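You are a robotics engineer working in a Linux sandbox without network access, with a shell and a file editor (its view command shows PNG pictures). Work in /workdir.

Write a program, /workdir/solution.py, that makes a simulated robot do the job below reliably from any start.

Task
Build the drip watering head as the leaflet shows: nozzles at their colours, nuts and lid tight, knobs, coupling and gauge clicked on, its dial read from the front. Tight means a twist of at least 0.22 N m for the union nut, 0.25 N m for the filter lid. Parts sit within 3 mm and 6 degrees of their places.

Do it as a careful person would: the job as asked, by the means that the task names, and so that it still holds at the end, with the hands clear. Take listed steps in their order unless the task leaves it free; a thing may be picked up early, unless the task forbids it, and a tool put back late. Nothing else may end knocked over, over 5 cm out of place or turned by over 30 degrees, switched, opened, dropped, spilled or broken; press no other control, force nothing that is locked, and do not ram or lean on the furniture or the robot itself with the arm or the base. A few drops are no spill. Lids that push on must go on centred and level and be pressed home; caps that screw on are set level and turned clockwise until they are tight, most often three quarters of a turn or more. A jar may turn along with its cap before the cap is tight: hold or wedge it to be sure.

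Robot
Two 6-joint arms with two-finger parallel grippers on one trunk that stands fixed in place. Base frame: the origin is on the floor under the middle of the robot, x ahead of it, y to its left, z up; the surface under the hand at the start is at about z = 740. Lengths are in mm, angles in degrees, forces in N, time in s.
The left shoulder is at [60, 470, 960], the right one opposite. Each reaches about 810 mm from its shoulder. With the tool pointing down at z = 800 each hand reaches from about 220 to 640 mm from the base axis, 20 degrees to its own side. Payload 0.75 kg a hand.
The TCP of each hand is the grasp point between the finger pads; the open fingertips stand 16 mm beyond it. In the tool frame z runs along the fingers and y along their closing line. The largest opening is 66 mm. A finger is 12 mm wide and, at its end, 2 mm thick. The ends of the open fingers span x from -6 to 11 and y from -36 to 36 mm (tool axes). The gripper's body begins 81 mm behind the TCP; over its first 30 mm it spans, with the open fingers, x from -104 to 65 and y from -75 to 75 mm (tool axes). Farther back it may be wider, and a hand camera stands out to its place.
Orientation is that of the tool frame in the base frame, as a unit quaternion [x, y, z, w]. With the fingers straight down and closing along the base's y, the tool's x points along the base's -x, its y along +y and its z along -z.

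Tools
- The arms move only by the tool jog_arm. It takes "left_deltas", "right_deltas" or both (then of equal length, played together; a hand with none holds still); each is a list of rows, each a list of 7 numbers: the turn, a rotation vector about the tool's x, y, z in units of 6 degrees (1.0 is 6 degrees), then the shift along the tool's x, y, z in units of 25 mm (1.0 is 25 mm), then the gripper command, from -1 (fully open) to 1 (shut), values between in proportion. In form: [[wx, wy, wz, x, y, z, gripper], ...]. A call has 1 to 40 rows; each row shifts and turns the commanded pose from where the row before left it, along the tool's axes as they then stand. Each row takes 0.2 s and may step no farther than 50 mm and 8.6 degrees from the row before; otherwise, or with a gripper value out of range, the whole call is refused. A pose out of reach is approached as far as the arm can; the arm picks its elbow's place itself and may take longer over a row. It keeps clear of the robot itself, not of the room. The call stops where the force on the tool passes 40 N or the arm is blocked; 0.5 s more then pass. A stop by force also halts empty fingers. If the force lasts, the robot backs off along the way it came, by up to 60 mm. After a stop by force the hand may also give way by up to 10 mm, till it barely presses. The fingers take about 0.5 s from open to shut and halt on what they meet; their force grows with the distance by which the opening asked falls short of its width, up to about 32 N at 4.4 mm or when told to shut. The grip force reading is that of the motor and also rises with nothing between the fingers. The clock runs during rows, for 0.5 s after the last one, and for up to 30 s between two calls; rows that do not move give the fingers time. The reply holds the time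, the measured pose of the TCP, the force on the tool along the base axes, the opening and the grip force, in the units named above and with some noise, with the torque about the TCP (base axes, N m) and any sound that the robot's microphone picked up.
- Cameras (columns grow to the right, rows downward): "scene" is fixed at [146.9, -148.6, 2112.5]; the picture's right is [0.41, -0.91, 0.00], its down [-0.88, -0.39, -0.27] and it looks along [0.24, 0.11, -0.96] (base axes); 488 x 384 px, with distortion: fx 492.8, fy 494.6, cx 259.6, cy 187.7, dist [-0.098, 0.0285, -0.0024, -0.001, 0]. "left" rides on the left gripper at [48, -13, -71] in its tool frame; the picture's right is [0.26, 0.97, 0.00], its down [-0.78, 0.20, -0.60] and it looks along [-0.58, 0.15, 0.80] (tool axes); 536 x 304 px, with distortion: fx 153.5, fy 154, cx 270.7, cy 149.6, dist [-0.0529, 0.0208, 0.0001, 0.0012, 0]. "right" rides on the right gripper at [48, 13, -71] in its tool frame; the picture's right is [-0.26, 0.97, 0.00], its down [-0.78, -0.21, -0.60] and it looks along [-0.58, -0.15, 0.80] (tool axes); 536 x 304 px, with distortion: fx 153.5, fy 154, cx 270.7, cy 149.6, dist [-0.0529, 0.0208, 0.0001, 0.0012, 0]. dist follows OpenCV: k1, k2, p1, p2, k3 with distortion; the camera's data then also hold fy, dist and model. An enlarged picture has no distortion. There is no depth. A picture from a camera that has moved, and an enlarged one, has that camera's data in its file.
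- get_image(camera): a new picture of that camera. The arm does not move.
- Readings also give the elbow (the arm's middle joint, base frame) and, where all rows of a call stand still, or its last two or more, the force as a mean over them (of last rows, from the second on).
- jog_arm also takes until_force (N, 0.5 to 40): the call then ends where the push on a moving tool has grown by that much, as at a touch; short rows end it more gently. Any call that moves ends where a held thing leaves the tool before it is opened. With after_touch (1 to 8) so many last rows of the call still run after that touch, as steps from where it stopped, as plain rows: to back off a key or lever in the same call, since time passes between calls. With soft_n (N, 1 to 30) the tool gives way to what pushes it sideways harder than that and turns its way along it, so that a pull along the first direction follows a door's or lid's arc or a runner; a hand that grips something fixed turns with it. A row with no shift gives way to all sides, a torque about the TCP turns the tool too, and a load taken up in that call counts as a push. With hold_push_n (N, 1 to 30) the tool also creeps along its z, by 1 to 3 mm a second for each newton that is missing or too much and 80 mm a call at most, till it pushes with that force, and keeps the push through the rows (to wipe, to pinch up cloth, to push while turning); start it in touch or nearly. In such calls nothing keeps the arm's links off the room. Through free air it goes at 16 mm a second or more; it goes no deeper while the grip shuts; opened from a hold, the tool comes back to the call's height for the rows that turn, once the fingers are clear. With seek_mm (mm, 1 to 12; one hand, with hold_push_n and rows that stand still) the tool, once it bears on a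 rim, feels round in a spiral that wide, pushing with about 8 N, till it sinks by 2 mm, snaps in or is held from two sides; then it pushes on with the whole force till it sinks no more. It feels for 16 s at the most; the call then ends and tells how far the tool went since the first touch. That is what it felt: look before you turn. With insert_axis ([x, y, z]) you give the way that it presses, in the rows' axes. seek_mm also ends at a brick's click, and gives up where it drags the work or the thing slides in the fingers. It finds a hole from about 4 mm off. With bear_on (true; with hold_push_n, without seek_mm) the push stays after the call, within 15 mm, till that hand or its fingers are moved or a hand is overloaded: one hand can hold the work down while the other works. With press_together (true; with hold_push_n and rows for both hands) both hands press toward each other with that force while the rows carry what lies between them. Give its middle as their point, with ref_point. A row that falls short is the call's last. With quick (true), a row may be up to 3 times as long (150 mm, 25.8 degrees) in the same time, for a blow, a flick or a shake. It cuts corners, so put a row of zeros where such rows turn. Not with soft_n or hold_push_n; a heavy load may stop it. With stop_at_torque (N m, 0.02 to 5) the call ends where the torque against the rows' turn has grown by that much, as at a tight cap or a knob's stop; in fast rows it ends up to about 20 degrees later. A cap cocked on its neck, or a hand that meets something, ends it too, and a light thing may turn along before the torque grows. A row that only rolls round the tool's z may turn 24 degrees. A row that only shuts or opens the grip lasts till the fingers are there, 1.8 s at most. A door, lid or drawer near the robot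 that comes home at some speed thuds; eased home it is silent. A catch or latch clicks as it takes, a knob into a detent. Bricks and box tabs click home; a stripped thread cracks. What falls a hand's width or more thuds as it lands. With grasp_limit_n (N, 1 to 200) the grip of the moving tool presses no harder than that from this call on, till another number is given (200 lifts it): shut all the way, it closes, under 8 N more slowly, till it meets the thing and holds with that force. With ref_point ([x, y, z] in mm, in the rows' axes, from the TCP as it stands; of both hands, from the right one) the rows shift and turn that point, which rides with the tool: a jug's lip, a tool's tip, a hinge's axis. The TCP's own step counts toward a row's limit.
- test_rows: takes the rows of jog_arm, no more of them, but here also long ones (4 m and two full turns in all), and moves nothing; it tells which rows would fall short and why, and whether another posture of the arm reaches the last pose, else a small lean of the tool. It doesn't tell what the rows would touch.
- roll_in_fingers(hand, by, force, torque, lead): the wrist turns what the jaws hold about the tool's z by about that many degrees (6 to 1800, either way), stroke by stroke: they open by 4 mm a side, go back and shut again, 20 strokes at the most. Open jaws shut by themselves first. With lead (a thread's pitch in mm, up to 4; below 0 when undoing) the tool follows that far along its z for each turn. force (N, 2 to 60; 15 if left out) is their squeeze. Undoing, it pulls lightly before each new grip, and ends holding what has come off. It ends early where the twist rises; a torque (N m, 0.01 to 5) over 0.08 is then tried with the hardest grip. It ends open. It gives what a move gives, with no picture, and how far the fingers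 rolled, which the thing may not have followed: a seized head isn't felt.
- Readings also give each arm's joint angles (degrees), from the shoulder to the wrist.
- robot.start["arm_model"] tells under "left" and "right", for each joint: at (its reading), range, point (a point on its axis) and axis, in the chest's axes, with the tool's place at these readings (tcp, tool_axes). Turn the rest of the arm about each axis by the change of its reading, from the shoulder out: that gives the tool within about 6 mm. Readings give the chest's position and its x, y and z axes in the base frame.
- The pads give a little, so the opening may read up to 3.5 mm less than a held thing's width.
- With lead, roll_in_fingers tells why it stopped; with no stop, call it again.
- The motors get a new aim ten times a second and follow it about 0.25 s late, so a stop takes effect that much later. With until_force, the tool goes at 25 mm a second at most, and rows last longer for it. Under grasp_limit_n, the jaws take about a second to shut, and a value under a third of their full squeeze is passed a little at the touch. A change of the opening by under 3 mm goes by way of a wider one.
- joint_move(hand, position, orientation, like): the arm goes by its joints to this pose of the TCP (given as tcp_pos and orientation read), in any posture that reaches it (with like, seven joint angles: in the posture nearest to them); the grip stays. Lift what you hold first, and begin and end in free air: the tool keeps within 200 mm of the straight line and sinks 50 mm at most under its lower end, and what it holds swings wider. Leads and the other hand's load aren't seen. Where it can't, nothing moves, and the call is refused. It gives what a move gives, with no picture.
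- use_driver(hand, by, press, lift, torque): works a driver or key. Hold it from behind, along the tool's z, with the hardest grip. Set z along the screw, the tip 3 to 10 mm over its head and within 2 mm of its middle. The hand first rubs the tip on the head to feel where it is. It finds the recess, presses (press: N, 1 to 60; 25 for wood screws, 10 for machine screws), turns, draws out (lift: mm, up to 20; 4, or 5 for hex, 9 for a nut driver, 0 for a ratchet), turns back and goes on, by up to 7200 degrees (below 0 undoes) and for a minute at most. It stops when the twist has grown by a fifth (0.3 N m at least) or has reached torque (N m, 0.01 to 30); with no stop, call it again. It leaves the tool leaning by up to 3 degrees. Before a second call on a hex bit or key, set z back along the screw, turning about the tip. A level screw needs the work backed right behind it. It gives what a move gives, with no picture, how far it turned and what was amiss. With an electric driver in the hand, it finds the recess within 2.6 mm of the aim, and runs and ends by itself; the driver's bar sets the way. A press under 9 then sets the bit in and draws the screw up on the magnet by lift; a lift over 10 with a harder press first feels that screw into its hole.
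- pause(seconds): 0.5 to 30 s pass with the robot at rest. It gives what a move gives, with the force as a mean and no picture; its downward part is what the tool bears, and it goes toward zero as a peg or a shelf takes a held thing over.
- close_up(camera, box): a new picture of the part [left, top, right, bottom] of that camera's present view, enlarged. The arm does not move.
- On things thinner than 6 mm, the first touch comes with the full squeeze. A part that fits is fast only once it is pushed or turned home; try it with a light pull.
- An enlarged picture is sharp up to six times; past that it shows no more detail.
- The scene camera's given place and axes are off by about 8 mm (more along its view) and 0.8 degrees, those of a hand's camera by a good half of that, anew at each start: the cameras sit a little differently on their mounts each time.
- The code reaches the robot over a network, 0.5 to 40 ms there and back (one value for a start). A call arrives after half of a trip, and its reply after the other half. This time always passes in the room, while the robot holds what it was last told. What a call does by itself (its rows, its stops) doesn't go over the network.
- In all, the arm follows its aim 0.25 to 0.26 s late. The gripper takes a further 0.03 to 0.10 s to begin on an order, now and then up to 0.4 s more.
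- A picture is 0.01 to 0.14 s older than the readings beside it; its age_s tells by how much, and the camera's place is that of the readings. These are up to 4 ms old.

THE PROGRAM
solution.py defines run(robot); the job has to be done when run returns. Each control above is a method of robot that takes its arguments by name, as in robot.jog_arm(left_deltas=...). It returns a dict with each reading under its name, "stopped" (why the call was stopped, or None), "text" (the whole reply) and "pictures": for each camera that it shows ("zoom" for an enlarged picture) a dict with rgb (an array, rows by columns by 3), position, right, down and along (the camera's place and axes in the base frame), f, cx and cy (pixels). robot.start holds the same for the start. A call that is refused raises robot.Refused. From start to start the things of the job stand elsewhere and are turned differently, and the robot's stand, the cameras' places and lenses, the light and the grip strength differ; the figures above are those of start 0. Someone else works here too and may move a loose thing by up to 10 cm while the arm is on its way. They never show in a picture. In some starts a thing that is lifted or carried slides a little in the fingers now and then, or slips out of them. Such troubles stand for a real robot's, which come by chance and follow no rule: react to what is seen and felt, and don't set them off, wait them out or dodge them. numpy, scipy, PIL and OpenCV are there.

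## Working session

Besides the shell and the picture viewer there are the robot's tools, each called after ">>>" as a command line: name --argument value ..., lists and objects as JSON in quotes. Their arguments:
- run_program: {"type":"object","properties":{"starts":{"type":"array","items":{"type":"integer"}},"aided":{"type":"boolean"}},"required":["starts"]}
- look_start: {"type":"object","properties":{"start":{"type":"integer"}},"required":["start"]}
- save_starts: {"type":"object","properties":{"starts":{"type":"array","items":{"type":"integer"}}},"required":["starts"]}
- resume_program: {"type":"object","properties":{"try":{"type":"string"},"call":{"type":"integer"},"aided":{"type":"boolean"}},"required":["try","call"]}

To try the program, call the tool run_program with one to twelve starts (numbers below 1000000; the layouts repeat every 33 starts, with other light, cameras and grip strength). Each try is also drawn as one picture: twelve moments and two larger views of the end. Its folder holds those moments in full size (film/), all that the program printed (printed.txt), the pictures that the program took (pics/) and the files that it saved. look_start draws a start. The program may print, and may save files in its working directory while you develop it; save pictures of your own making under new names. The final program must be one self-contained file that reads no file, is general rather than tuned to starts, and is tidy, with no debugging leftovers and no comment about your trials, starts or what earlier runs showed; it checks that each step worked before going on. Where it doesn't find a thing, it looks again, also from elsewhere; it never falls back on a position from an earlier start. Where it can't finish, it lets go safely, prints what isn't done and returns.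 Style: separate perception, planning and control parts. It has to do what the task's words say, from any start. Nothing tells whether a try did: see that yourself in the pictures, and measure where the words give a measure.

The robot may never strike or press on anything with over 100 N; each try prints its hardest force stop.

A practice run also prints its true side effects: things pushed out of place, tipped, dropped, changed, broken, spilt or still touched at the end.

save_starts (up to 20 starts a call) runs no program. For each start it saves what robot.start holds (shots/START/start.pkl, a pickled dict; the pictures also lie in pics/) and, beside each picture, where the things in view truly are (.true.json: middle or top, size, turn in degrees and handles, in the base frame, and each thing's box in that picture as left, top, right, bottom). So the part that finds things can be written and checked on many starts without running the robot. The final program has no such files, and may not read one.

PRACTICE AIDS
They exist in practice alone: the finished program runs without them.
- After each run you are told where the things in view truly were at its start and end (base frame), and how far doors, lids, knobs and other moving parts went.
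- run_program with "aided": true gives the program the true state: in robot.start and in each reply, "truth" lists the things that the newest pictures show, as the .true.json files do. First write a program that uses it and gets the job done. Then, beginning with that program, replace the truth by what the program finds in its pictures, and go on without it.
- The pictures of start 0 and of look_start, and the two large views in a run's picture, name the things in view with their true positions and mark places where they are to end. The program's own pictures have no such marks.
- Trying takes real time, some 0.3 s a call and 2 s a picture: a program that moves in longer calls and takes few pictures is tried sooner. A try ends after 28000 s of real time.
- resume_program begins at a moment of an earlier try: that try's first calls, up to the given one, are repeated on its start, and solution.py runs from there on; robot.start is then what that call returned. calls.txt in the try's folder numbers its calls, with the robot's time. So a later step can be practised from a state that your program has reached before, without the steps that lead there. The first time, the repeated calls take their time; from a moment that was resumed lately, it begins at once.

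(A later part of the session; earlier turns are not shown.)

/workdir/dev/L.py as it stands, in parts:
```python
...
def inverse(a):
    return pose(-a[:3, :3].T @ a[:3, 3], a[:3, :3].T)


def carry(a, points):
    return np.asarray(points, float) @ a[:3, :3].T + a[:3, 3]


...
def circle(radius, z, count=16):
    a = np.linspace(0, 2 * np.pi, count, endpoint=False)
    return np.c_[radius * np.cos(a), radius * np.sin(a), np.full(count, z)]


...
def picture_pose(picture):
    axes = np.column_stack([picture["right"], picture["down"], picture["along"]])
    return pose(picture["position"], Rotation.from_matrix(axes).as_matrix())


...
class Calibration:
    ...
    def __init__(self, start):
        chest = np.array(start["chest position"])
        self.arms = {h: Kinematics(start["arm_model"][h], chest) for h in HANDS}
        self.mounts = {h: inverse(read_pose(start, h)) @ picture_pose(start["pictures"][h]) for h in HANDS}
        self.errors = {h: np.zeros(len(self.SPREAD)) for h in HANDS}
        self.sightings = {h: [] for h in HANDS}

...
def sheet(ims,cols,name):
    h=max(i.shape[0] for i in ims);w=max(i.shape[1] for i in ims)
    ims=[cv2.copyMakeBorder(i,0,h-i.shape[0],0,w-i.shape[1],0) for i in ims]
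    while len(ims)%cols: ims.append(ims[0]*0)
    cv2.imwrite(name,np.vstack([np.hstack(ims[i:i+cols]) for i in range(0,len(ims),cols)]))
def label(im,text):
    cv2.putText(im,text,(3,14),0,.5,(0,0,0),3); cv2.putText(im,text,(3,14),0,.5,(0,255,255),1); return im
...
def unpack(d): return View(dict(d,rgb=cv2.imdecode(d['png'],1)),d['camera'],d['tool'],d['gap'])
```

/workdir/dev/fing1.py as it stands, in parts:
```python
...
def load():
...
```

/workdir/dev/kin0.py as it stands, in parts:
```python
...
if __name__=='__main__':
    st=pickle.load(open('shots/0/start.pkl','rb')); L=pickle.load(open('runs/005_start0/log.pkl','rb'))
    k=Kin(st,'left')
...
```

```bash
cd /workdir && cat dev/ex11r.py dev/ex14r.py dev/ex15r.py dev/dbg.py dev/sh.py dev/d5.py build.sh
```

```text
exec(open('/workdir/dev/ex10r.py').read().split('def screw2')[0])
exec('def soft_lower'+open('/workdir/dev/ex10r.py').read().split('def soft_lower')[1].split('def run')[0])
def screw3(T,arm,hold,R,kind,deeper,fast,mode):
    e=np.eye(6)[5]*np.sign(arm.chain.chain(arm.angles)[2][5]@arm.tool[:3,2])
    def turn(step,n,**k):
        arm.command=arm.command+e*step*n; r=T.b.call('jog_arm',**{arm.hand+'_deltas':[[0,0,step/6,0,0,0,arm.grip]]*n},**k)
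        if r['stopped']: arm.forget_command()
        return r
    def note(t,r): say(t,'q %.1f lag %.2f Tz %.2f gap %.1f'%(arm.angles@e,(arm.command-arm.angles)@e-g0,arm.torque[2],arm.gap),sounds(r),truth_of(T,kind.name,R[:3,3]))
    X=arm.tool@hold; X=pose((*R[:2,3],X[2,3]),R[:3,:3]); hold=shifted(hold,(0,0,-deeper)); hold[:2,3]=0; hard=0
    for stroke in range(9):
        arm.open_to(kind.grip_width+12); n=int((arm.angles@e+150)/20)+1; turn(-(arm.angles@e+150)/n,n)
        arm.settle(pose(X[:3,3]-UP*min(stroke*1.6,8),(arm.tool@hold)[:3,:3])@inverse(hold),hold[:3,3],slack=(.4,.4,2,.7,.7,5),tries=4); r=arm.open_to(0,grasp_limit_n=200); g0=(arm.command-arm.angles)@e
        if stroke<fast: note('fast',turn(20,15)); continue
        while arm.angles@e<145:
            if mode and not hard:
                r=turn(8,max(1,int((152-arm.angles@e)/8)),stop_at_torque=.15); note('guard',r); hard=int(bool(r['stopped']) and mode>1); 
                if r['stopped']: g0=0
                if r['stopped'] and mode==1: note('then',turn(1.5,2)); hard=int((arm.command-arm.angles)@e>1.8)
                continue
            r=turn(5,2) if not hard else turn(2,1+hard//8); lag=(arm.command-arm.angles)@e-g0
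            if lag>1.25 or hard: note('turn',r); hard=hard+1 if lag>1.25 else 0
            if hard>16: break
        note('end',r)
        if hard>16: break
    note('ease',turn(-((arm.command-arm.angles)@e-g0)/2,2))
    return hold
def descend(T,arm,hold,R,seat):
    F=0; z=2
    for k in range(22):
        was=(arm.tool@hold)[2,3]-R[2,3]; q=arm.posture(shifted(R,UP*max(was-(2.5 if not F else .5),-seat-2))@inverse(hold))
        rows=arm.rows_through([q]); c=arm.command.copy(); arm.command=last if k else prev(arm,rows); r=T.b.play({arm:arm.rows_to((arm.command+c+arm.give_for(-UP*F,hold[:3,3]))/2)+arm.rows_to(c+arm.give_for(-UP*F,hold[:3,3]))}); last=arm.command.copy()
        T.state(arm,hold,R,'F %d'%F,r); now=(arm.tool@hold)[2,3]-R[2,3]
        if any('snap' in s for s in sounds(r)): break
        if was-now<1.0: F+=3
        elif was-now>2.5: F=max(0,F-3)
        if F>27: break
def run(robot):
    global prev
    T=Test(robot); n=int(os.getcwd().split('start')[-1]); var=n//33
    try:
        if n%33==11:
            T.hand='left'; arm=T.b.arms['left']; T.calibrate('left'); near=lambda n,p:np.array(min(T.tr(n),key=lambda t:length(np.array(t['centre'][:2])-p))['centre'][:2])
            col=min((-78,78),key=lambda x:length(carry(T.mark.pose,(x,0,0))-arm.chain.shoulder)); NUT.grip_height=3
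            for kind,nm,p,rim,depths in((SEAL,'rubber seal',(440,310),(col,OUTLET_ROW,56.4),(-1,1)),(NOZZLE,'red nozzle',(505,380),(col,OUTLET_ROW,56.4),(-1,3,5)),
                                  (NUT,'union nut',(575,450),(col,OUTLET_ROW,97.5),(-1,20,38,40,41.5,43,44.5,46))):
                p=np.r_[near(nm,p),BOARD+kind.raised]; pitch=T.least_pitch(arm,kind,[p,p+UP*50,carry(T.mark.pose,rim)])
                hold=T.pick(arm,kind,p,pitch,3.6); hold,R=T.over(arm,kind,hold,rim,0); soft_lower(T,arm,hold,R,depths)
                if kind is NUT: hold=screw3(T,arm,hold,R,kind,8,3,var//2)
                T.placed.append((kind,T.leave(arm,kind,hold,R)))
        elif var==0 or var==3:
            T.hand='right'; arm=T.b.arms['right']; T.calibrate('right'); kind=GASKET; p=np.r_[T.tr('filter gasket')[0]['centre'][:2],755]
            T.travel(arm,pose(p+(-70,-40,45),tool_turn(azim(arm,p),15))); shot(T,arm,p,'side',40)
            for gh,sq in((3.0,2),(3.0,5),(2.0,15),(3.0,30))[::1 if var==0 else -1]:
                kind.grip_height,kind.squeeze=gh,sq
                try:
                    hold=T.pick(arm,kind,p,0); say(truth_of(T,kind.name,p)); arm.move(shifted(arm.tool,-UP*24),pace=6)
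                except Trouble as t: say(t,arm.gap,arm.squeeze)
                shot(T,arm,p,'after lift %s %s'%(gh,sq)); say(arm.gap,arm.squeeze); arm.open_to(66); t=truth_of(T,kind.name,p); say(t); p=np.r_[t[0][:2],755]; arm.move(shifted(arm.tool,UP*25))
        else:
            T.hand='right'; arm=T.b.arms['right']; T.calibrate('right'); lid=np.array(T.tr('filter lid')[0]['centre'][:2])
            jobs=((LID,lid,(0,REAR_ROW,78.4),(-1,1,3,5,7,9,11,13,15,17)),(COUPLING,lid+(0,-95),(-78,REAR_ROW,63.6),18),(GAUGE,lid+(88,-45),(78,REAR_ROW,57.6),12))
            for kind,p,rim,depths in jobs[:1] if var==1 else jobs[1:]:
                p=np.r_[p,BOARD+kind.raised]; pitch=T.least_pitch(arm,kind,[p,p+UP*50,carry(T.mark.pose,rim)+UP*25])
                hold=T.pick(arm,kind,p,pitch,3.6); hold,R=T.over(arm,kind,hold,rim,0)
                if kind is LID: soft_lower(T,arm,hold,R,depths); hold=screw3(T,arm,hold,R,kind,0,3,0)
                else:
                    c0=arm.command.copy(); prev=lambda a,r:c0; descend(T,arm,hold,R,depths); T.see_held(arm,kind,hold,'slip')
                T.placed.append((kind,T.leave(arm,kind,hold,R)))
    finally: T.finish()
def run(robot):
    T=Test(robot); n=int(os.getcwd().split('start')[-1]); var=n//33
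    def tr():
        t=[x for x in robot.get_image(camera='right')['truth'] if x['name']=='filter gasket']; return t and (t[0]['centre'],t[0]['tilt'],t[0]['foot_top_z'])
    try:
        T.hand='right'; arm=T.b.arms['right']; T.calibrate('right'); kind=GASKET; p=np.r_[T.tr('filter gasket')[0]['centre'][:2],755]
        def snap(t,X): v=arm.look(box(X,40,X[2]-10,X[2]+5)); keep(v,'%s %.1f'%(t,arm.gap)); say(t,'gap',arm.gap,arm.squeeze,'z %.1f'%(arm.tool[2,3]-16-755),tr())
        side,tilt,limit={0:(1,0,10),1:(-1,7,10),2:(1,7,200),3:(-1,4,10)}[var%4]
        X=flat_pose(*p,azim(arm,p)); kind.grip_height=.5; H=inverse(T.hold_for(kind,0)); mark=Mark(*p); arm.grip=-1
        T.travel(arm,shifted(X@H,UP*44)); X=T.see(arm,kind,X,22,kind.name+' far',mark)
        arm.move(shifted(X@H,UP*12),pace=15); X=T.see(arm,kind,X,4,'near',mark)
        arm.settle(shifted(X@H,UP*8),slack=(.6,.6,2,1,1,2),tries=4); arm.sink(X@H)
        out=X[:3,1]*side; arm.move(shifted(X@H,out*9.5),pace=4,rest=False); snap('pushed',X[:3,3])
        arm.move(shifted(X@H,out*5),shifted(X@H,out*5+UP*10),pace=6); arm.grip=1-9/33; W=pose((0,side*27.2,0))@H; X=shifted(X,2*out)
        arm.move(shifted(X@W,UP*9),pace=10); X=T.see(arm,kind,X,4,'wall',None)
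        say(arm.settle(shifted(X@W,UP*6),slack=(.3,.3,1,1,1,2),tries=6)); say(arm.sink(X@W)); snap('in',X[:3,3])
        arm.open_to(0,grasp_limit_n=limit); T.b.call('pause',seconds=.5); snap('gripped',X[:3,3]); hold=inverse(W); hold[1,3]=np.sign(hold[1,3])*26.3
        arm.move(shifted(arm.tool,UP*20),pace=4); hold=T.see_held(arm,kind,hold,'held'); say(hold[:3,3],tr())
        if tr()[0][2]<765: return
        rim=(0,REAR_ROW,78.4); q=carry(T.mark.pose,rim); yaw=azim(arm,q)
        at=lambda P,h,e=0:flat_pose(*(carry(P,rim)+UP*h),yaw)@pose((0,-side*e,0),rot((side*tilt,0,0)))@inverse(hold)
        T.travel(arm,at(T.mark.pose,25)); P=T.see_plate(arm,'plate far',q,(kind,hold),70); hold=T.see_held(arm,kind,hold,'held2'); e=2.5*(tilt>0)
        arm.move(at(P,8,e),pace=10); P=T.see_plate(arm,'plate near',q,(kind,hold)); say(q)
        say(arm.settle(at(P,5,e),hold[:3,3],slack=(.3,.3,1.5,1,1,2),tries=6)); say(arm.sink(at(P,0 if tilt else -1,e),hold[:3,3])); snap('rim',q)
        if tilt: arm.move(at(P,-.5,-1.5),pace=2,rest=False); snap('hooked',q); arm.move(at(P,-2,-1),pace=2,rest=False); snap('lower',q)
        arm.open_to(10); snap('free',q); arm.move(shifted(arm.tool,UP*30)); snap('end',q)
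    finally: T.finish()
def vp(arm,target,distance,turn=0,first=0):
    for pitch in range(first,50,5):
        q=arm.chain.backward(viewpoint(arm,target,distance,pitch,azim(arm,target)+turn,10))
        if q is not None: return q
def run(robot):
    T=Test(robot); truth=list(T.truth); out=[]
    def shot(arm,tag,target,distance,r,turn=0,first=0):
        q=vp(arm,np.array(target,float),distance,turn,first)
        if q is None: say('no',tag); return
        T.b.move({arm:[q]}); side=arm.camera[:3,0]*r*1.7; fwd=unit(np.cross(UP,side))*r
        v=arm.look(np.array(target)+np.array([side,-side,fwd,-fwd]),0); out.append(pack(v,tag=tag,hand=arm.hand,target=target))
    for h in HANDS:
        arm=T.b.arms[h]; s=np.sign(arm.chain.shoulder[1])
        shot(arm,'first',(470,0,760),500,170)
        T.calibrate(h)
        for x,y in((620,130),(620,370),(470,370),(470,130),(300,130),(300,370)): shot(arm,'survey',(x,s*y,750),330,105,-azim(arm,(x,s*y,0))*.5)
        truth+=robot.get_image(camera=h)['truth']
        if h=='right':
            g=[t for t in truth if 'gauge' in t['name']]; lid=T.tr('filter lid')[0]['centre']; p=(g[0]['centre'][0],g[0]['centre'][1],780) if g else (lid[0]+88,lid[1]-45,780)
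            for turn,first in((0,0),(60,0),(0,25)): shot(arm,'gauge',p,150,45,turn,first); truth+=robot.get_image(camera=h)['truth']
        T.b.move({arm:[arm.posture(park(arm))]})
    truth+=robot.get_image(camera='scene')['truth']
    pickle.dump(dict(views=out,truth=truth,plate=T.mark.pose),open('data.pkl','wb'))


# ---------------- development helpers
import pickle, time, os
np.set_printoptions(precision=2, suppress=True, linewidth=200)
def draw(view, shape, at, others=NO_SOLIDS, im=None, col=(0,255,0), sc=1.5):
    if im is None: im=cv2.resize(np.ascontiguousarray(view.rgb[:,:,::-1]),None,fx=sc,fy=sc,interpolation=cv2.INTER_CUBIC)
    for p in view.outline(shape,at,others,3)[1]: cv2.circle(im,tuple(np.round(((p+.5)*sc-.5)*16).astype(int)),9,col,-1,cv2.LINE_AA,4)
    return im
def sheet(ims,cols,name):
    h=max(i.shape[0] for i in ims);w=max(i.shape[1] for i in ims)
    ims=[cv2.copyMakeBorder(i,0,h-i.shape[0],0,w-i.shape[1],0) for i in ims]
    while len(ims)%cols: ims.append(ims[0]*0)
    cv2.imwrite(name,np.vstack([np.hstack(ims[i:i+cols]) for i in range(0,len(ims),cols)]))
def label(im,text):
    cv2.putText(im,text,(3,14),0,.5,(0,0,0),3); cv2.putText(im,text,(3,14),0,.5,(0,255,255),1); return im
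def pack(v,**k):
    return dict(png=cv2.imencode('.png',v.rgb)[1],f=v.focal,cx=v.centre[0],cy=v.centre[1],camera=v.camera,tool=v.tool,gap=v.gap,**k)
def unpack(d): return View(dict(d,rgb=cv2.imdecode(d['png'],1)),d['camera'],d['tool'],d['gap'])
import sys,cv2,glob; sys.path.insert(0,'dev')
from L import *
ims=[]
for a in sys.argv[2:]:
    if ':' in a:
        d,r=a.split(':')
        for part in r.split(','):
            lo,hi=(part.split('-')*2)[:2]; ims+=[cv2.imread('runs/%s/v%03d.png'%(d,i)) for i in range(int(lo),int(hi)+1)]
    else: ims.append(cv2.imread(a))
sheet([i for i in ims if i is not None],int(sys.argv[1]),'dev/t.png')
import sys,glob; sys.path.insert(0,'dev')
from L import *
KINDS=[SCREEN,GASKET,LID,COUPLING,GAUGE,KNOB,SEAL,NUT,*NOZZLES.values()]
for s in (0,1,6,8,16,17,19,23,28,36):
    d=pickle.load(open('runs/028_start%s/data.pkl'%s,'rb')); tr={(t['name'],*t['centre']):t for t in d['truth']}; P=d['plate']; t0=time.time(); out=[]
    for v in d['views']:
        if v['tag']=='first':
            w=unpack(v); f=find_plate(w); out.append('%.2f %d %s %s'%(f.score,f.points,twist_between(P,f.pose)[[0,1,5]].round(),label_votes(w,f.pose).argmax(1)))
    t1=time.time(); found=[]
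    ign=[carry(P,np.array([(a*122,b*102,0) for a in(-1,1) for b in(-1,1)]+[(a*122,b*102,16) for a in(-1,1) for b in(-1,1)]+[(a*95,b*85,66) for a in(-1,1) for b in(-1,1)]))]
    for v in d['views']:
        if v['tag']=='survey': found+=find_parts(unpack(v),KINDS,ign)
    best={}; false=[]
    for k,f in found:
        c=carry(f.pose,k.middle); m=[key for key in tr if key[0]==k.name and length(c[:2]-key[1:3])<22]
        if m: best[m[0]]=max(best.get(m[0],0),f.score*(1 if (f.pose[2,2]>.7)==(tr[m[0]]['tilt']<20) else -1),key=abs)
        else: false.append('%s %.2f %s%s'%(k.name,f.score,c[:2].round(),'' if f.pose[2,2]>.7 else ' lying'))
    print(s,out,'%.1f %.1f s'%(t1-t0,time.time()-t1)); print('   weak',[(k[0],k[1:3],round(best.get(k,0),2)) for k in tr if k[0] in [x.name for x in KINDS] and best.get(k,0)<.7]); print('   other',false)
    for k,f in found:
        if k is GAUGE:
            r=[]
            for v in d['views']:
                if v['tag']=='gauge':
                    w=unpack(v); g=fit_edges(w,GAUGE.shape,slide(w,GAUGE.shape,f.pose,15,.7)[0],[8,8,4,.3,.3,.01],2); X,q=read_dial(w,g.pose); r.append('%.2f yaw %.0f q %.2f'%(g.score,heading(X[:,0]),q))
            print('   dial',r); break
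#!/bin/bash
cd /workdir; cat src/*.py > dev/lib.py; cat dev/lib.py "$@" > solution.py; python3 -m py_compile solution.py && wc -l solution.py
```

View /workdir/start0/pics/000_scene.png

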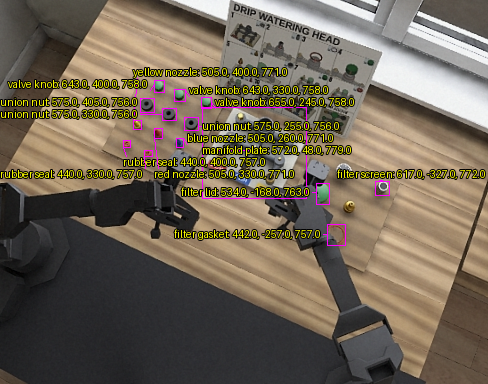

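```bash
cd /workdir && export OMP_NUM_THREADS=1 && python3 - <<'E'
import json,glob
for s in range(33):
    seen={}
    for f in glob.glob('shots/%d/pics/*.true.json'%s):
        d=json.load(open(f)); d=d if isinstance(d,list) else d.get('things',d)
        for t in d: seen[(t['name'],*t['centre'])]=t
    if s==0: print(list(seen.values())[0]); print(sorted({k[0] for k in seen}))
    def g(n): return ' '.join('(%d,%d)'%k[1:3] for k in sorted(seen) if n in k[0])
    p=[t for k,t in seen.items() if 'plate' in k[0]][0]
    print(s,'P',p['centre'][:2],p['yaw'],'scr',g('screen'),'lid',g('lid'),'gsk',g('gasket'),'seal',g('seal'),'knob',g('knob'))
E
```

```text
{'name': 'manifold plate', 'centre': [572.0, 48.0, 779.0], 'size': [240.0, 200.0, 79.0], 'yaw': -92.0, 'tilt': 0, 'foot_top_z': [740.0, 819.0], 'box': [196, 124, 272, 187]}
['blue nozzle', 'filter gasket', 'filter lid', 'filter screen', 'manifold plate', 'red nozzle', 'rubber seal', 'union nut', 'valve knob', 'yellow nozzle']
0 P [572.0, 48.0] -92.0 scr (617,-327) lid (534,-168) gsk (442,-257) seal (440,260) (440,330) (440,400) knob (643,330) (643,400) (655,245)
1 P [435.0, 94.0] 166.0 scr (650,-81) lid (578,-125) gsk (495,-221) seal (490,310) (490,380) (490,450) knob (693,310) (693,380) (693,450)
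2 P [541.0, 46.0] -97.0 scr (580,-333) lid (534,-171) gsk (449,-266) seal (440,260) (440,330) (440,400) knob (643,260) (643,330) (643,400)
3 P [506.0, 44.0] -96.0 scr (408,-143) lid (545,-170) gsk (455,-260) seal (440,260) (440,330) (440,400) knob (643,330) (643,400) (661,251)
4 P [532.0, -44.0] -89.0 scr (429,-425) lid (502,-262) gsk (423,-362) seal (440,160) (440,230) (440,300) knob (633,179) (643,230) (643,300)
5 P [563.0, 39.0] -89.0 scr (308,-200) lid (545,-170) gsk (455,-260) seal (440,260) (440,330) (440,400) knob (643,260) (643,330) (643,400)
6 P [536.0, 41.0] -86.0 scr (334,84) lid (503,-227) gsk (421,-296) seal (440,260) (440,330) (440,400) knob (634,385) (643,260) (643,330)
7 P [510.0, 101.0] -166.0 scr (624,-86) lid (537,-119) gsk (448,-210) seal (440,310) (440,380) (440,450) knob (643,450) (658,317) (662,399)
8 P [548.0, -61.0] -86.0 scr (688,-377) lid (529,-275) gsk (443,-369) seal (440,160) (440,230) (440,300) knob (643,160) (643,230) (643,300)
9 P [533.0, -52.0] -91.0 scr (564,-212) lid (544,-271) gsk (448,-355) seal (440,160) (440,230) (440,300) knob (625,171) (643,230) (643,300)
10 P [513.0, -6.0] -95.0 scr (287,-171) lid (595,-220) gsk (505,-310) seal (490,210) (490,280) (490,350) knob (693,220) (693,280) (694,362)
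11 P [394.0, 100.0] -94.0 scr (599,183) lid (514,-114) gsk (430,-209) seal (439,315) (439,385) (440,455) knob (643,453) (650,395) (660,308)
12 P [395.0, -32.0] 179.0 scr (469,-405) lid (545,-220) gsk (455,-310) seal (440,210) (440,280) (440,350) knob (643,210) (643,280) (643,350)
13 P [545.0, 100.0] -86.0 scr (652,-59) lid (536,-121) gsk (446,-212) seal (440,310) (440,380) knob (643,450) (659,393) (662,297)
14 P [485.0, 40.0] -165.0 scr (445,-147) lid (523,-209) gsk (417,-277) seal (440,252) (441,322) (442,392) knob (632,333) (643,249) (645,389)
15 P [487.0, 90.0] -2.0 scr (332,-119) lid (545,-120) gsk (455,-210) seal (440,310) (440,380) (440,450) knob (630,457) (636,394) (643,310)
16 P [518.0, 40.0] 13.0 scr (349,-183) lid (534,-171) gsk (443,-260) seal (440,260) (440,330) (440,400) knob (640,249) (643,330) (643,400)
17 P [527.0, 96.0] 94.0 scr (648,-263) lid (594,-123) gsk (499,-222) seal (485,383) (485,453) (486,313) knob (688,385) (688,455) (689,315)
18 P [544.0, 56.0] 0.0 scr (617,-118) lid (535,-164) gsk (434,-242) seal (440,260) (440,330) (440,400) knob (643,260) (643,330) (643,400)
19 P [406.0, -71.0] -1.0 scr (505,-212) lid (545,-270) gsk (455,-360) seal (440,160) (440,230) (440,300) knob (643,160) (643,300) (657,227)
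20 P [533.0, 44.0] -89.0 scr (361,-187) lid (536,-155) gsk (455,-260) seal (440,260) (440,330) (440,400) knob (627,386) (643,260) (643,330)
21 P [541.0, 49.0] -87.0 scr (389,-123) lid (526,-164) gsk (435,-253) seal (440,260) (440,330) (440,400) knob (643,260) (643,400) (659,321)
22 P [492.0, -47.0] -168.0 scr (327,-211) lid (534,-257) gsk (446,-348) seal (440,160) (440,230) (440,300) knob (643,160) (643,230) (643,300)
23 P [525.0, 38.0] -86.0 scr (350,122) lid (545,-170) gsk (455,-260) seal (430,392) (433,322) (435,252) knob (633,399) (635,329) (638,259)
24 P [534.0, 49.0] -87.0 scr (336,70) lid (545,-170) gsk (455,-260) seal (440,260) (440,330) (440,400) knob (625,262) (643,330) (643,400)
25 P [363.0, 45.0] 98.0 scr (643,-281) lid (545,-170) gsk (455,-260) seal (440,260) (440,330) (440,400) knob (643,260) (643,400) (657,332)
26 P [518.0, 43.0] -87.0 scr (342,-150) lid (545,-170) gsk (455,-260) seal (440,260) (440,330) (440,400) knob (643,260) (643,400) (655,331)
27 P [542.0, 46.0] -90.0 scr (562,-333) lid (509,-166) gsk (440,-275) seal (440,260) (440,330) (440,400) knob (643,260) (643,330) (643,400)
28 P [536.0, 96.0] -97.0 scr (379,-7) lid (545,-120) gsk (455,-210) seal (440,310) (440,380) (440,450) knob (631,441) (643,310) (643,380)
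29 P [400.0, -3.0] -83.0 scr (586,37) lid (595,-220) gsk (505,-310) seal (490,210) (490,280) (490,350) knob (686,369) (693,210) (704,270)
30 P [556.0, 52.0] -88.0 scr (370,40) lid (540,-152) gsk (455,-260) seal (440,260) (440,330) (440,400) knob (643,330) (643,400) (650,278)
31 P [449.0, 47.0] -95.0 scr (423,-349) lid (545,-170) gsk (455,-260) seal (440,260) (440,330) (440,400) knob (643,330) (643,400) (661,246)
32 P [491.0, -11.0] -89.0 scr (635,-337) lid (545,-220) gsk (455,-310) seal (440,210) (440,280) (440,350) knob (643,210) (643,280) (643,350)
```

```bash
cd /workdir && export OMP_NUM_THREADS=1 && python3 - <<'E'
import sys; sys.path.insert(0,'dev')
from L import *
d=pickle.load(open('runs/028_start6/data.pkl','rb'))
ims=[label(np.ascontiguousarray(unpack(v).rgb[:,:,::-1]),'%s %s %s'%(v['tag'],v['hand'],v['target'])) for v in d['views']]
print(ims[0].shape,len(ims))
sheet(ims[:15],3,'dev/t.png')
E
```

```text
(306, 536, 3) 17
```

View /workdir/dev/t.png

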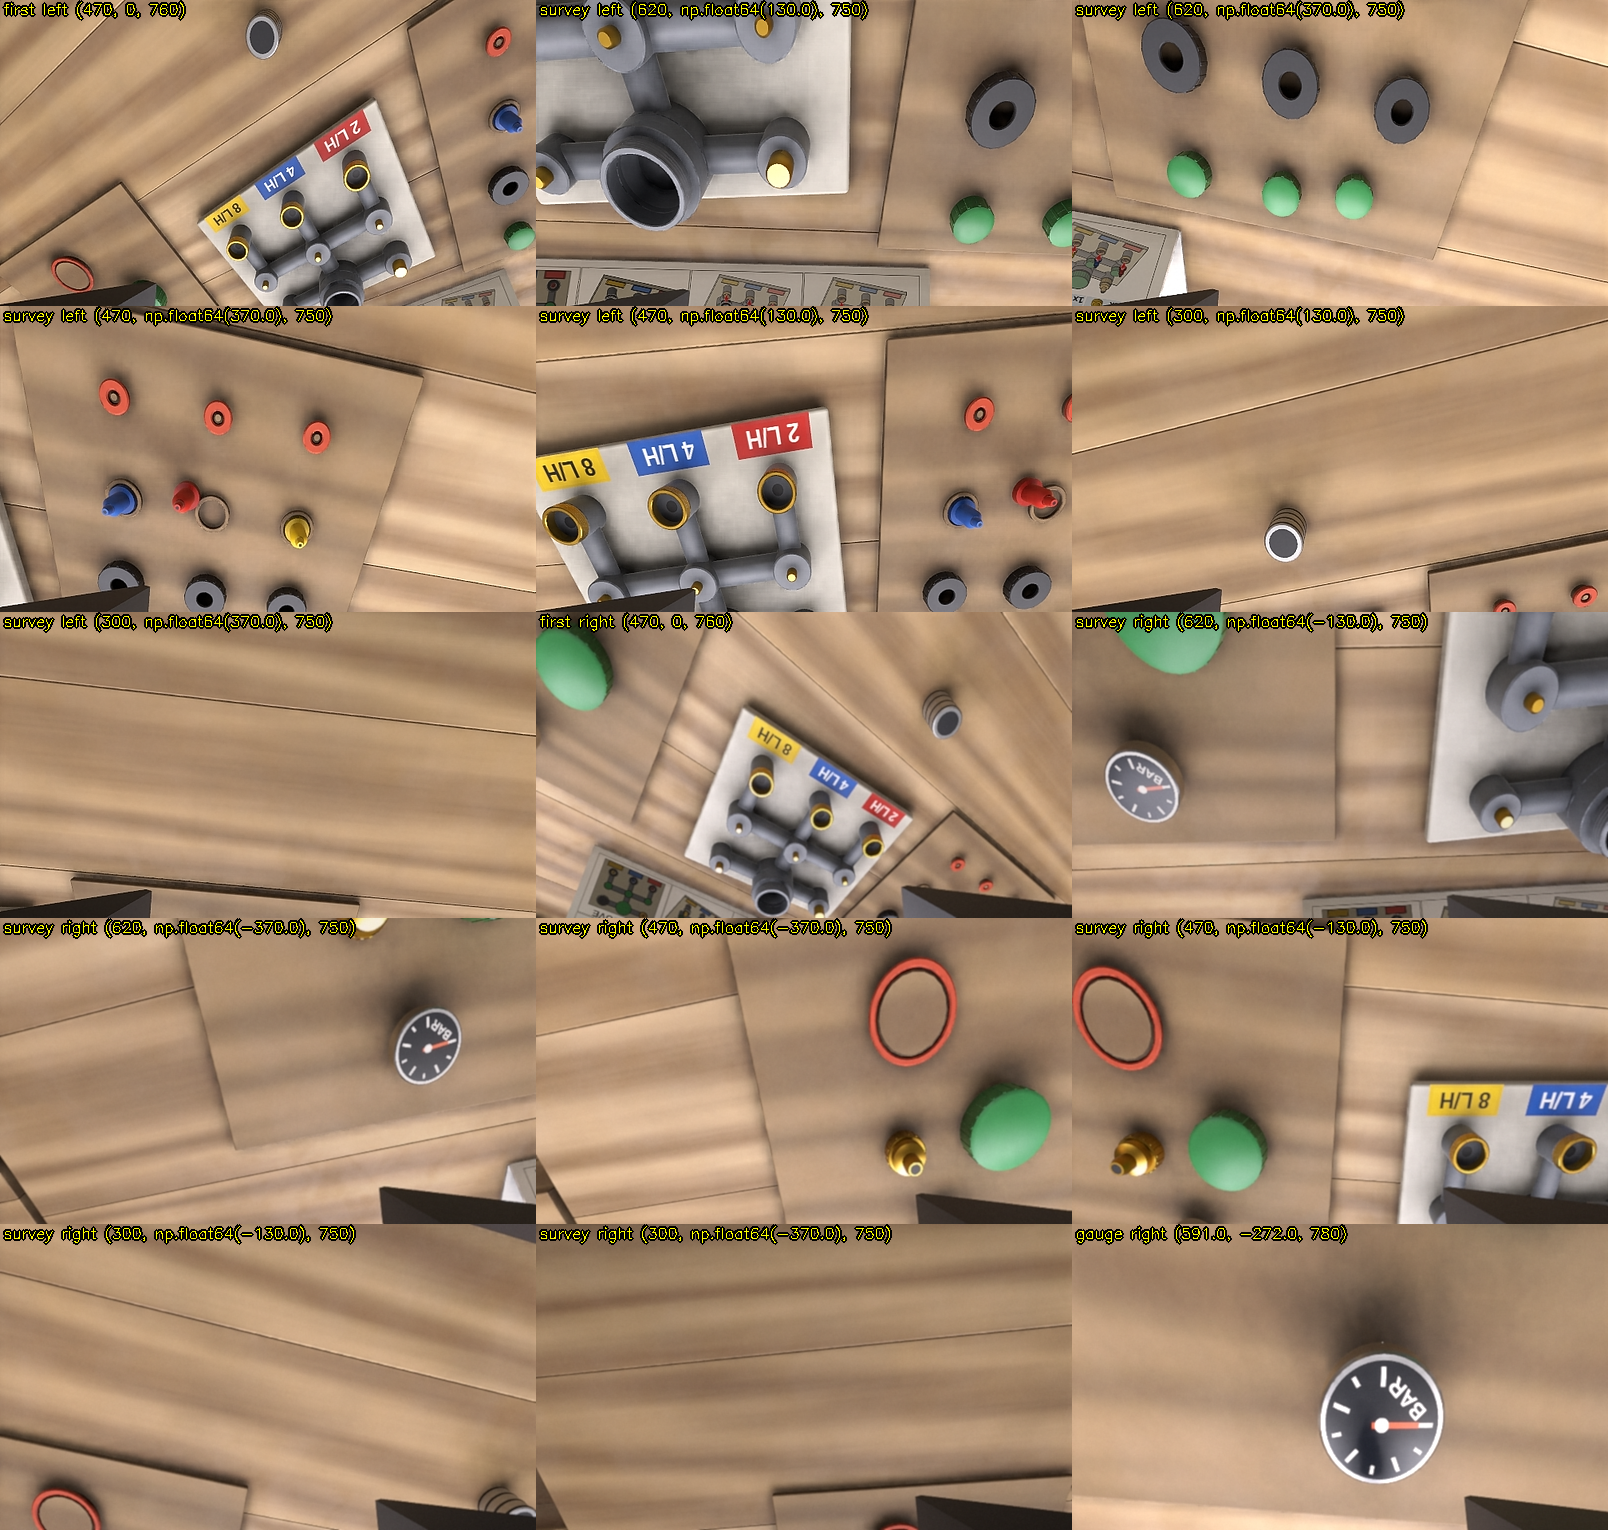

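```bash
cd /workdir && export OMP_NUM_THREADS=1 && cat dev/ex6.py; python3 - <<'E'
import sys,json; sys.path.insert(0,'dev')
from L import *
st=pickle.load(open('shots/0/start.pkl','rb')); print(st['arm_model']['left']['range']); print([k for k in st])
ims=[]
for s in (0,1,10,8):
    st=pickle.load(open('shots/%d/start.pkl'%s,'rb')); p=st['pictures']['scene']
    im=cv2.resize(np.ascontiguousarray(p['rgb'][:,:,::-1]),None,fx=2,fy=2,interpolation=cv2.INTER_CUBIC)
    K=np.array([[p['f'],0,p['cx']],[0,p['fy'],p['cy']],[0,0,1]]); C=picture_pose(p)
    def px(P): return (cv2.projectPoints(carry(inverse(C),P),np.zeros(3),np.zeros(3),K,np.array(p['dist']))[0][:,0]*2+.5).round().astype(int)
    for x in range(200,901,100):
        for y in range(-500,501,100):
            q=px([(x,y,740.)])[0]; cv2.circle(im,tuple(q),2,(255,0,0),-1)
            if y%200==0 and x in(400,700): cv2.putText(im,'%d,%d'%(x,y),tuple(q),0,.35,(255,0,0),1)
    ims.append(label(im,str(s)))
sheet(ims,2,'dev/t.png')
E
```

```text
def rows_to(e,h,p1,R1,n,g):
    p0,R0=e.cmd[h]; rv=Rot.from_matrix(R0.T@R1).as_rotvec(degrees=True); rows=[];R=R0
    for i in range(n):
        rows.append(list(rv/n/6)+list(R.T@(p1-p0)/n/25)+[g]); R=R@Rot.from_rotvec(rv/n,degrees=True).as_matrix()
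    e.cmd[h]=(p1,R1); return rows
def both(e,tg,n,g):
    r=e.call('jog_arm',**{h+'_deltas':rows_to(e,h,*tg[h],n,g) for h in tg})
    for h in tg: e.show(h)
    if r['stopped']:
        print(r['text'][:400])
        for h in tg: e.cmd[h]=e.pose(h)
def run(robot):
    e=Ex(robot)
    t=e.truth('manifold plate')[0]; c=np.r_[t['centre'][:2],740.]
    W=lambda P: np.array(P,float)@Rz(t['yaw']).T+c
    def tr(): 
        r=e.call('get_image',camera='scene'); print([(t['centre'],t['yaw'],t['tilt']) for t in r['truth'] if t['name']=='manifold plate'])
    e.move('right',[300,-300,1000],tool(0),quiet=True);e.move('left',[300,300,1000],tool(0),quiet=True)
    G={}
    for h,x in(('left',-78),('right',78)):
        p=W([x,1.6,50]); R=tool(azim(h,p),24); G[h]=(p,R)
        e.move(h,p+[-20,0,150],R,quiet=True);e.move(h,p+[0,0,50],R,quiet=True)
        d=np.zeros(3)
        for i in range(2): d+=p+[0,0,50]-e.pose(h)[0]; e.move(h,p+[0,0,50]+d*[1,1,0],R,quiet=True)
        p=p+d*[1,1,0]; G[h]=(p,R)
        e.move(h,p,R,step=10,still=2); e.call('close_up',camera=h,box=[170,80,370,200])
        e.move(h,p,R,g=1,still=3)
    tr()
    for i in range(4):
        both(e,{h:(e.cmd[h][0]+[-40,0,0],e.cmd[h][1]) for h in G},10,1); tr()
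    for i in range(4):
        m=(e.cmd['left'][0]+e.cmd['right'][0])/2
        both(e,{h:(m+Rz(12)@(e.cmd[h][0]-m),Rz(12)@e.cmd[h][1]) for h in G},6,1); tr()
    for h in G: e.call('close_up',camera=h,box=[170,80,370,200])
    both(e,{h:e.pose(h) for h in G},2,1)
    both(e,{h:e.cmd[h] for h in G},4,-.6)
    both(e,{h:(e.cmd[h][0]+[0,0,120],e.cmd[h][1]) for h in G},6,-.6); tr()
    e.save()
[[-175.0, 175.0], [-104.0, 70.0], [0.0, 0.0], [2.0, 178.0], [-175.0, 175.0], [-105.0, 126.0], [-175.0, 175.0]]
['stopped', 'text', 'time_s', 'left_tcp_pos', 'left_orientation', 'left_wrist_force', 'left_torque', 'left_finger_gap', 'left_grasp_force', 'left_joint angles', 'left_elbow', 'right_tcp_pos', 'right_orientation', 'right_wrist_force', 'right_torque', 'right_finger_gap', 'right_grasp_force', 'right_joint angles', 'right_elbow', 'chest position', 'chest axes', 'pictures', 'arm_model']
```

View /workdir/dev/t.png

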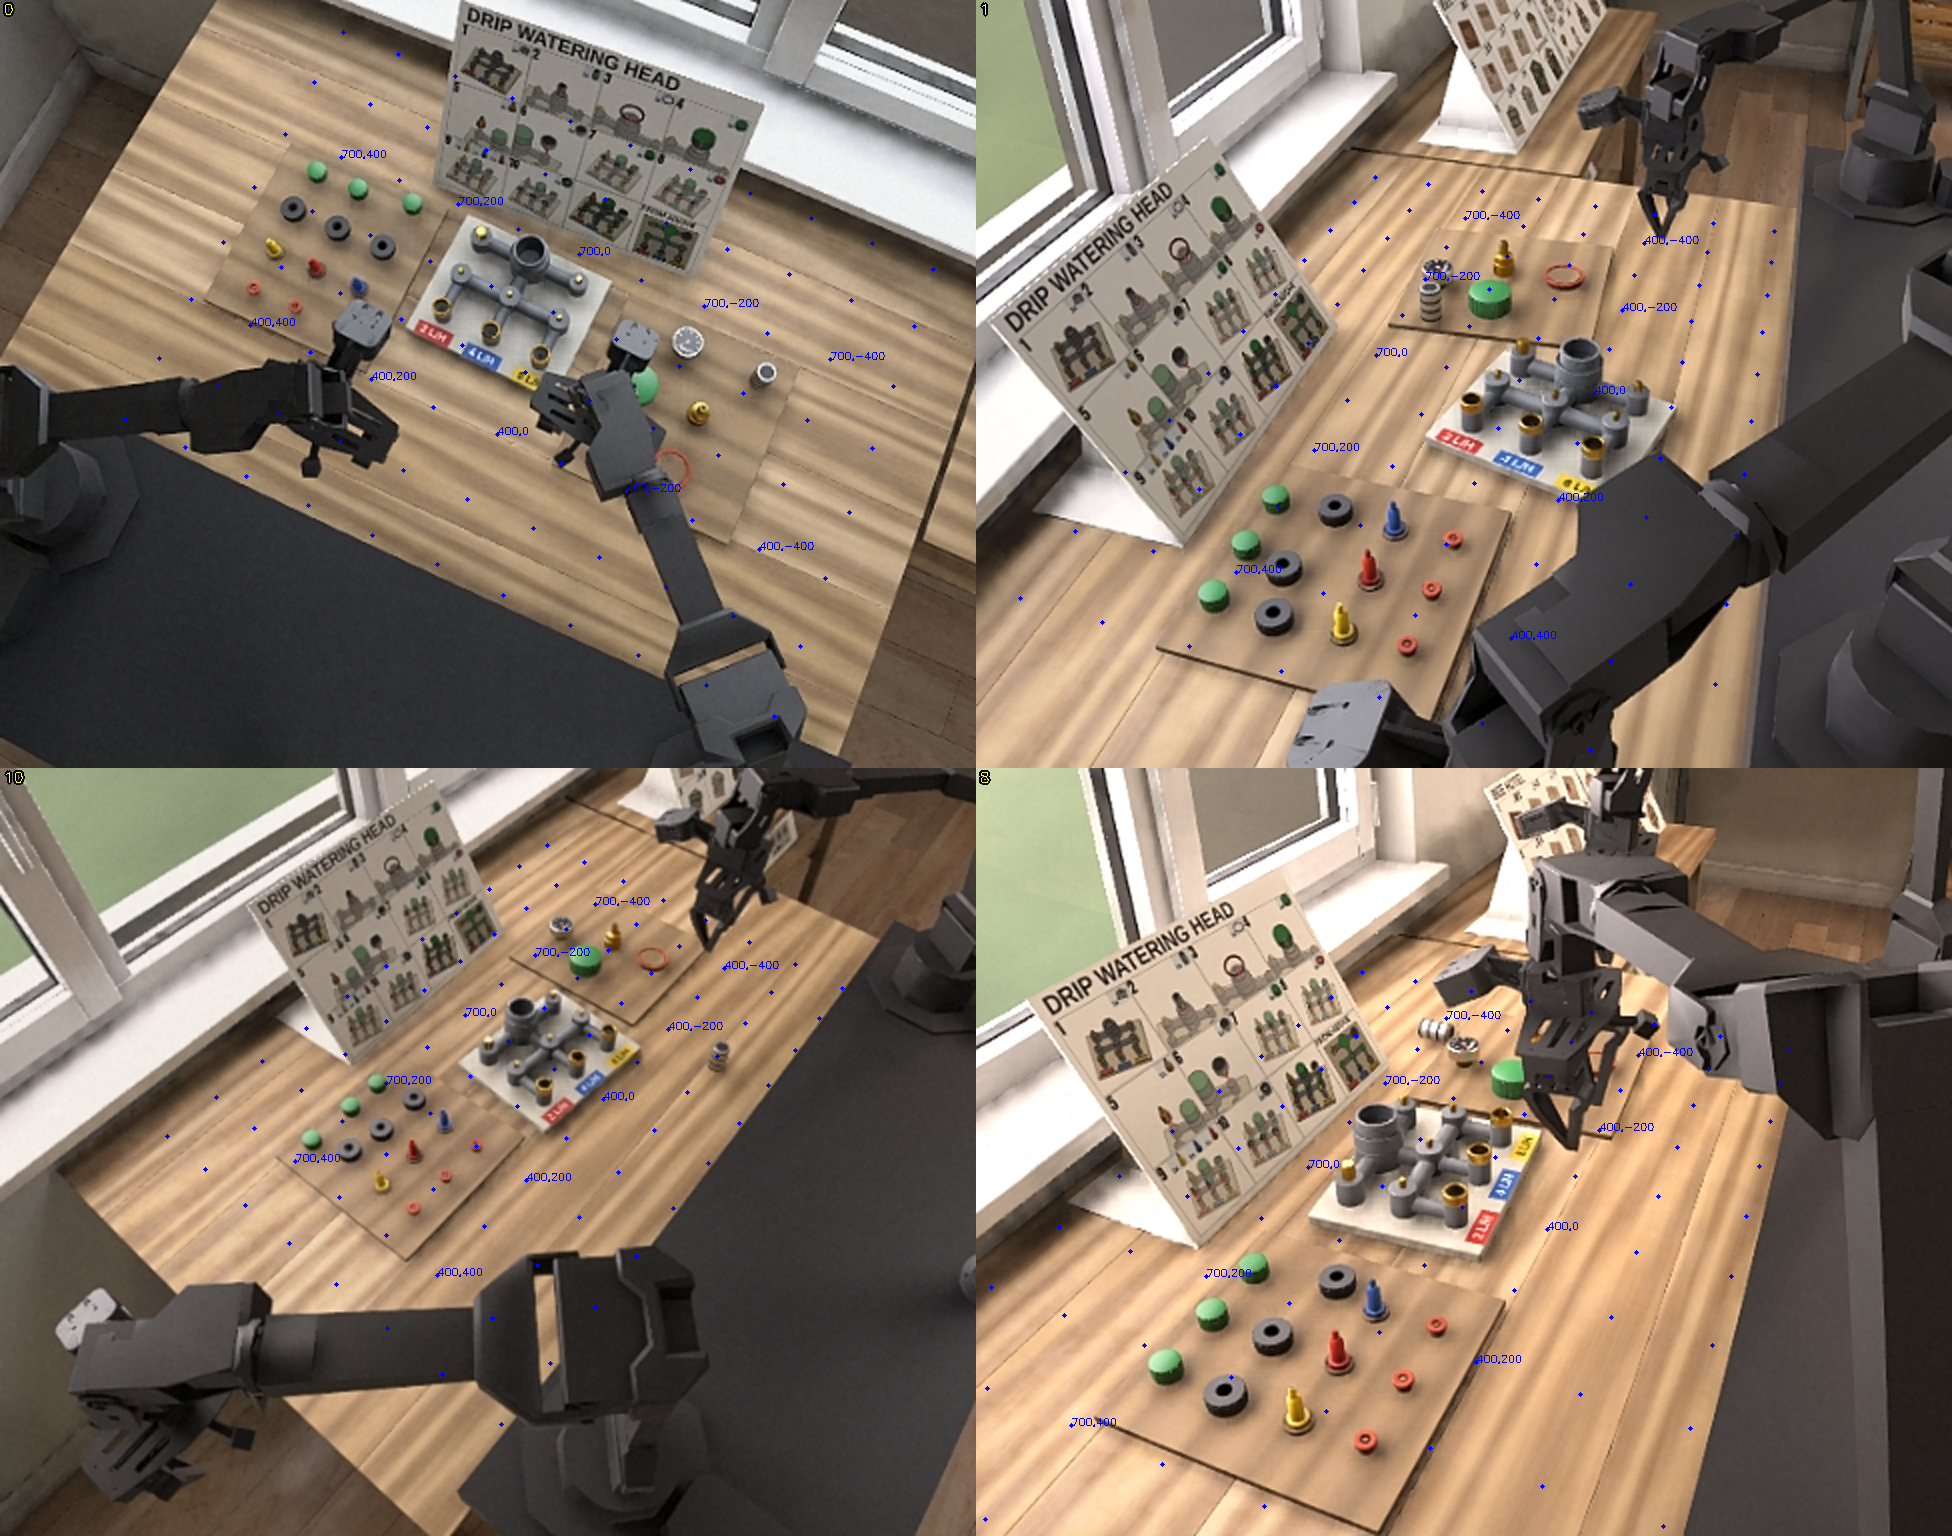

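```bash
cd /workdir && export OMP_NUM_THREADS=1 && python3 - <<'E'
import sys,json; sys.path.insert(0,'dev')
from L import *
for s,off,pts in ((8,(976,768),[(1200,1247),(1030,992),(1388,1075),(1258,880)]),(10,(0,768),[(352,1066),(247,903),(505,925),(432,787)]),(0,(0,0),[(437,187),(459,0),(703,277),(764,103)]),(1,(976,0),[(1182,545),(980,335),(1335,320),(1212,140)])):
    p=pickle.load(open('shots/%d/start.pkl'%s,'rb'))['pictures']['scene']
    K=np.array([[p['f'],0,p['cx']],[0,p['fy'],p['cy']],[0,0,1]]); C=picture_pose(p)
    u=cv2.undistortPoints(((np.array(pts,float)-off-.5)/2)[:,None],K,np.array(p['dist']))[:,0]; r=np.c_[u,np.ones(4)]@C[:3,:3].T; e=C[:3,3]
    for i in (0,2):
        b=e+r[i]*(740-e[2])/r[i,2]; t=e+r[i+1]*(b[1]-e[1])/r[i+1,1]; print(s,b.round(),t.round(),'lean %.0f'%np.degrees(np.arctan2(t[0]-b[0],t[2]-b[2])))
E
grep -h "heard" -r runs/021*/log.txt | head -3; sed -n 1,8p runs/021_start11/calls.txt 2>/dev/null | cut -c1-200; ls runs | tail -30 | tr '\n' ' '
```

```text
8 [733. 166. 740.] [ 866.  166. 1016.] lean 26
8 [ 706. -220.  740.] [ 874. -220.  993.] lean 33
10 [771. 210. 740.] [933. 210. 998.] lean 32
10 [ 800. -233.  740.] [ 968. -233.  970.] lean 36
0 [713. 242. 740.] [ 835.  242. 1045.] lean 22
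0 [ 742. -183.  740.] [1843. -183. -445.] lean 137
1 [775. 383. 740.] [948. 383. 983.] lean 36
1 [787. -62. 740.] [935. -62. 996.] lean 30
F 12 part-rim [ -1.26   0.32 -18.6 ] tilt 0.3 F [-1.9 -0.1 16.4] gap 28.4 29 ['heard: snap']
F 6 part-rim [  0.12  -0.55 -11.09] tilt 0.2 F [0.4 3.5 8.4] gap 42.7 29 ['heard: snap']
1 3.8 s jog_arm
2 3.8 s get_image
3 3.8 s close_up
4 6.6 s jog_arm
5 6.6 s close_up
6 9.7 s jog_arm
7 9.7 s close_up
8 14.3 s jog_arm
021_start91 022_start25 023_start25 023_start44 024_start25 024_start58 025_start124 025_start157 025_start190 025_start25 025_start58 025_start91 026_start124 026_start25 026_start58 026_start91 027_start124 027_start25 027_start58 027_start91 028_start0 028_start1 028_start16 028_start17 028_start19 028_start23 028_start28 028_start36 028_start6 028_start8 
```

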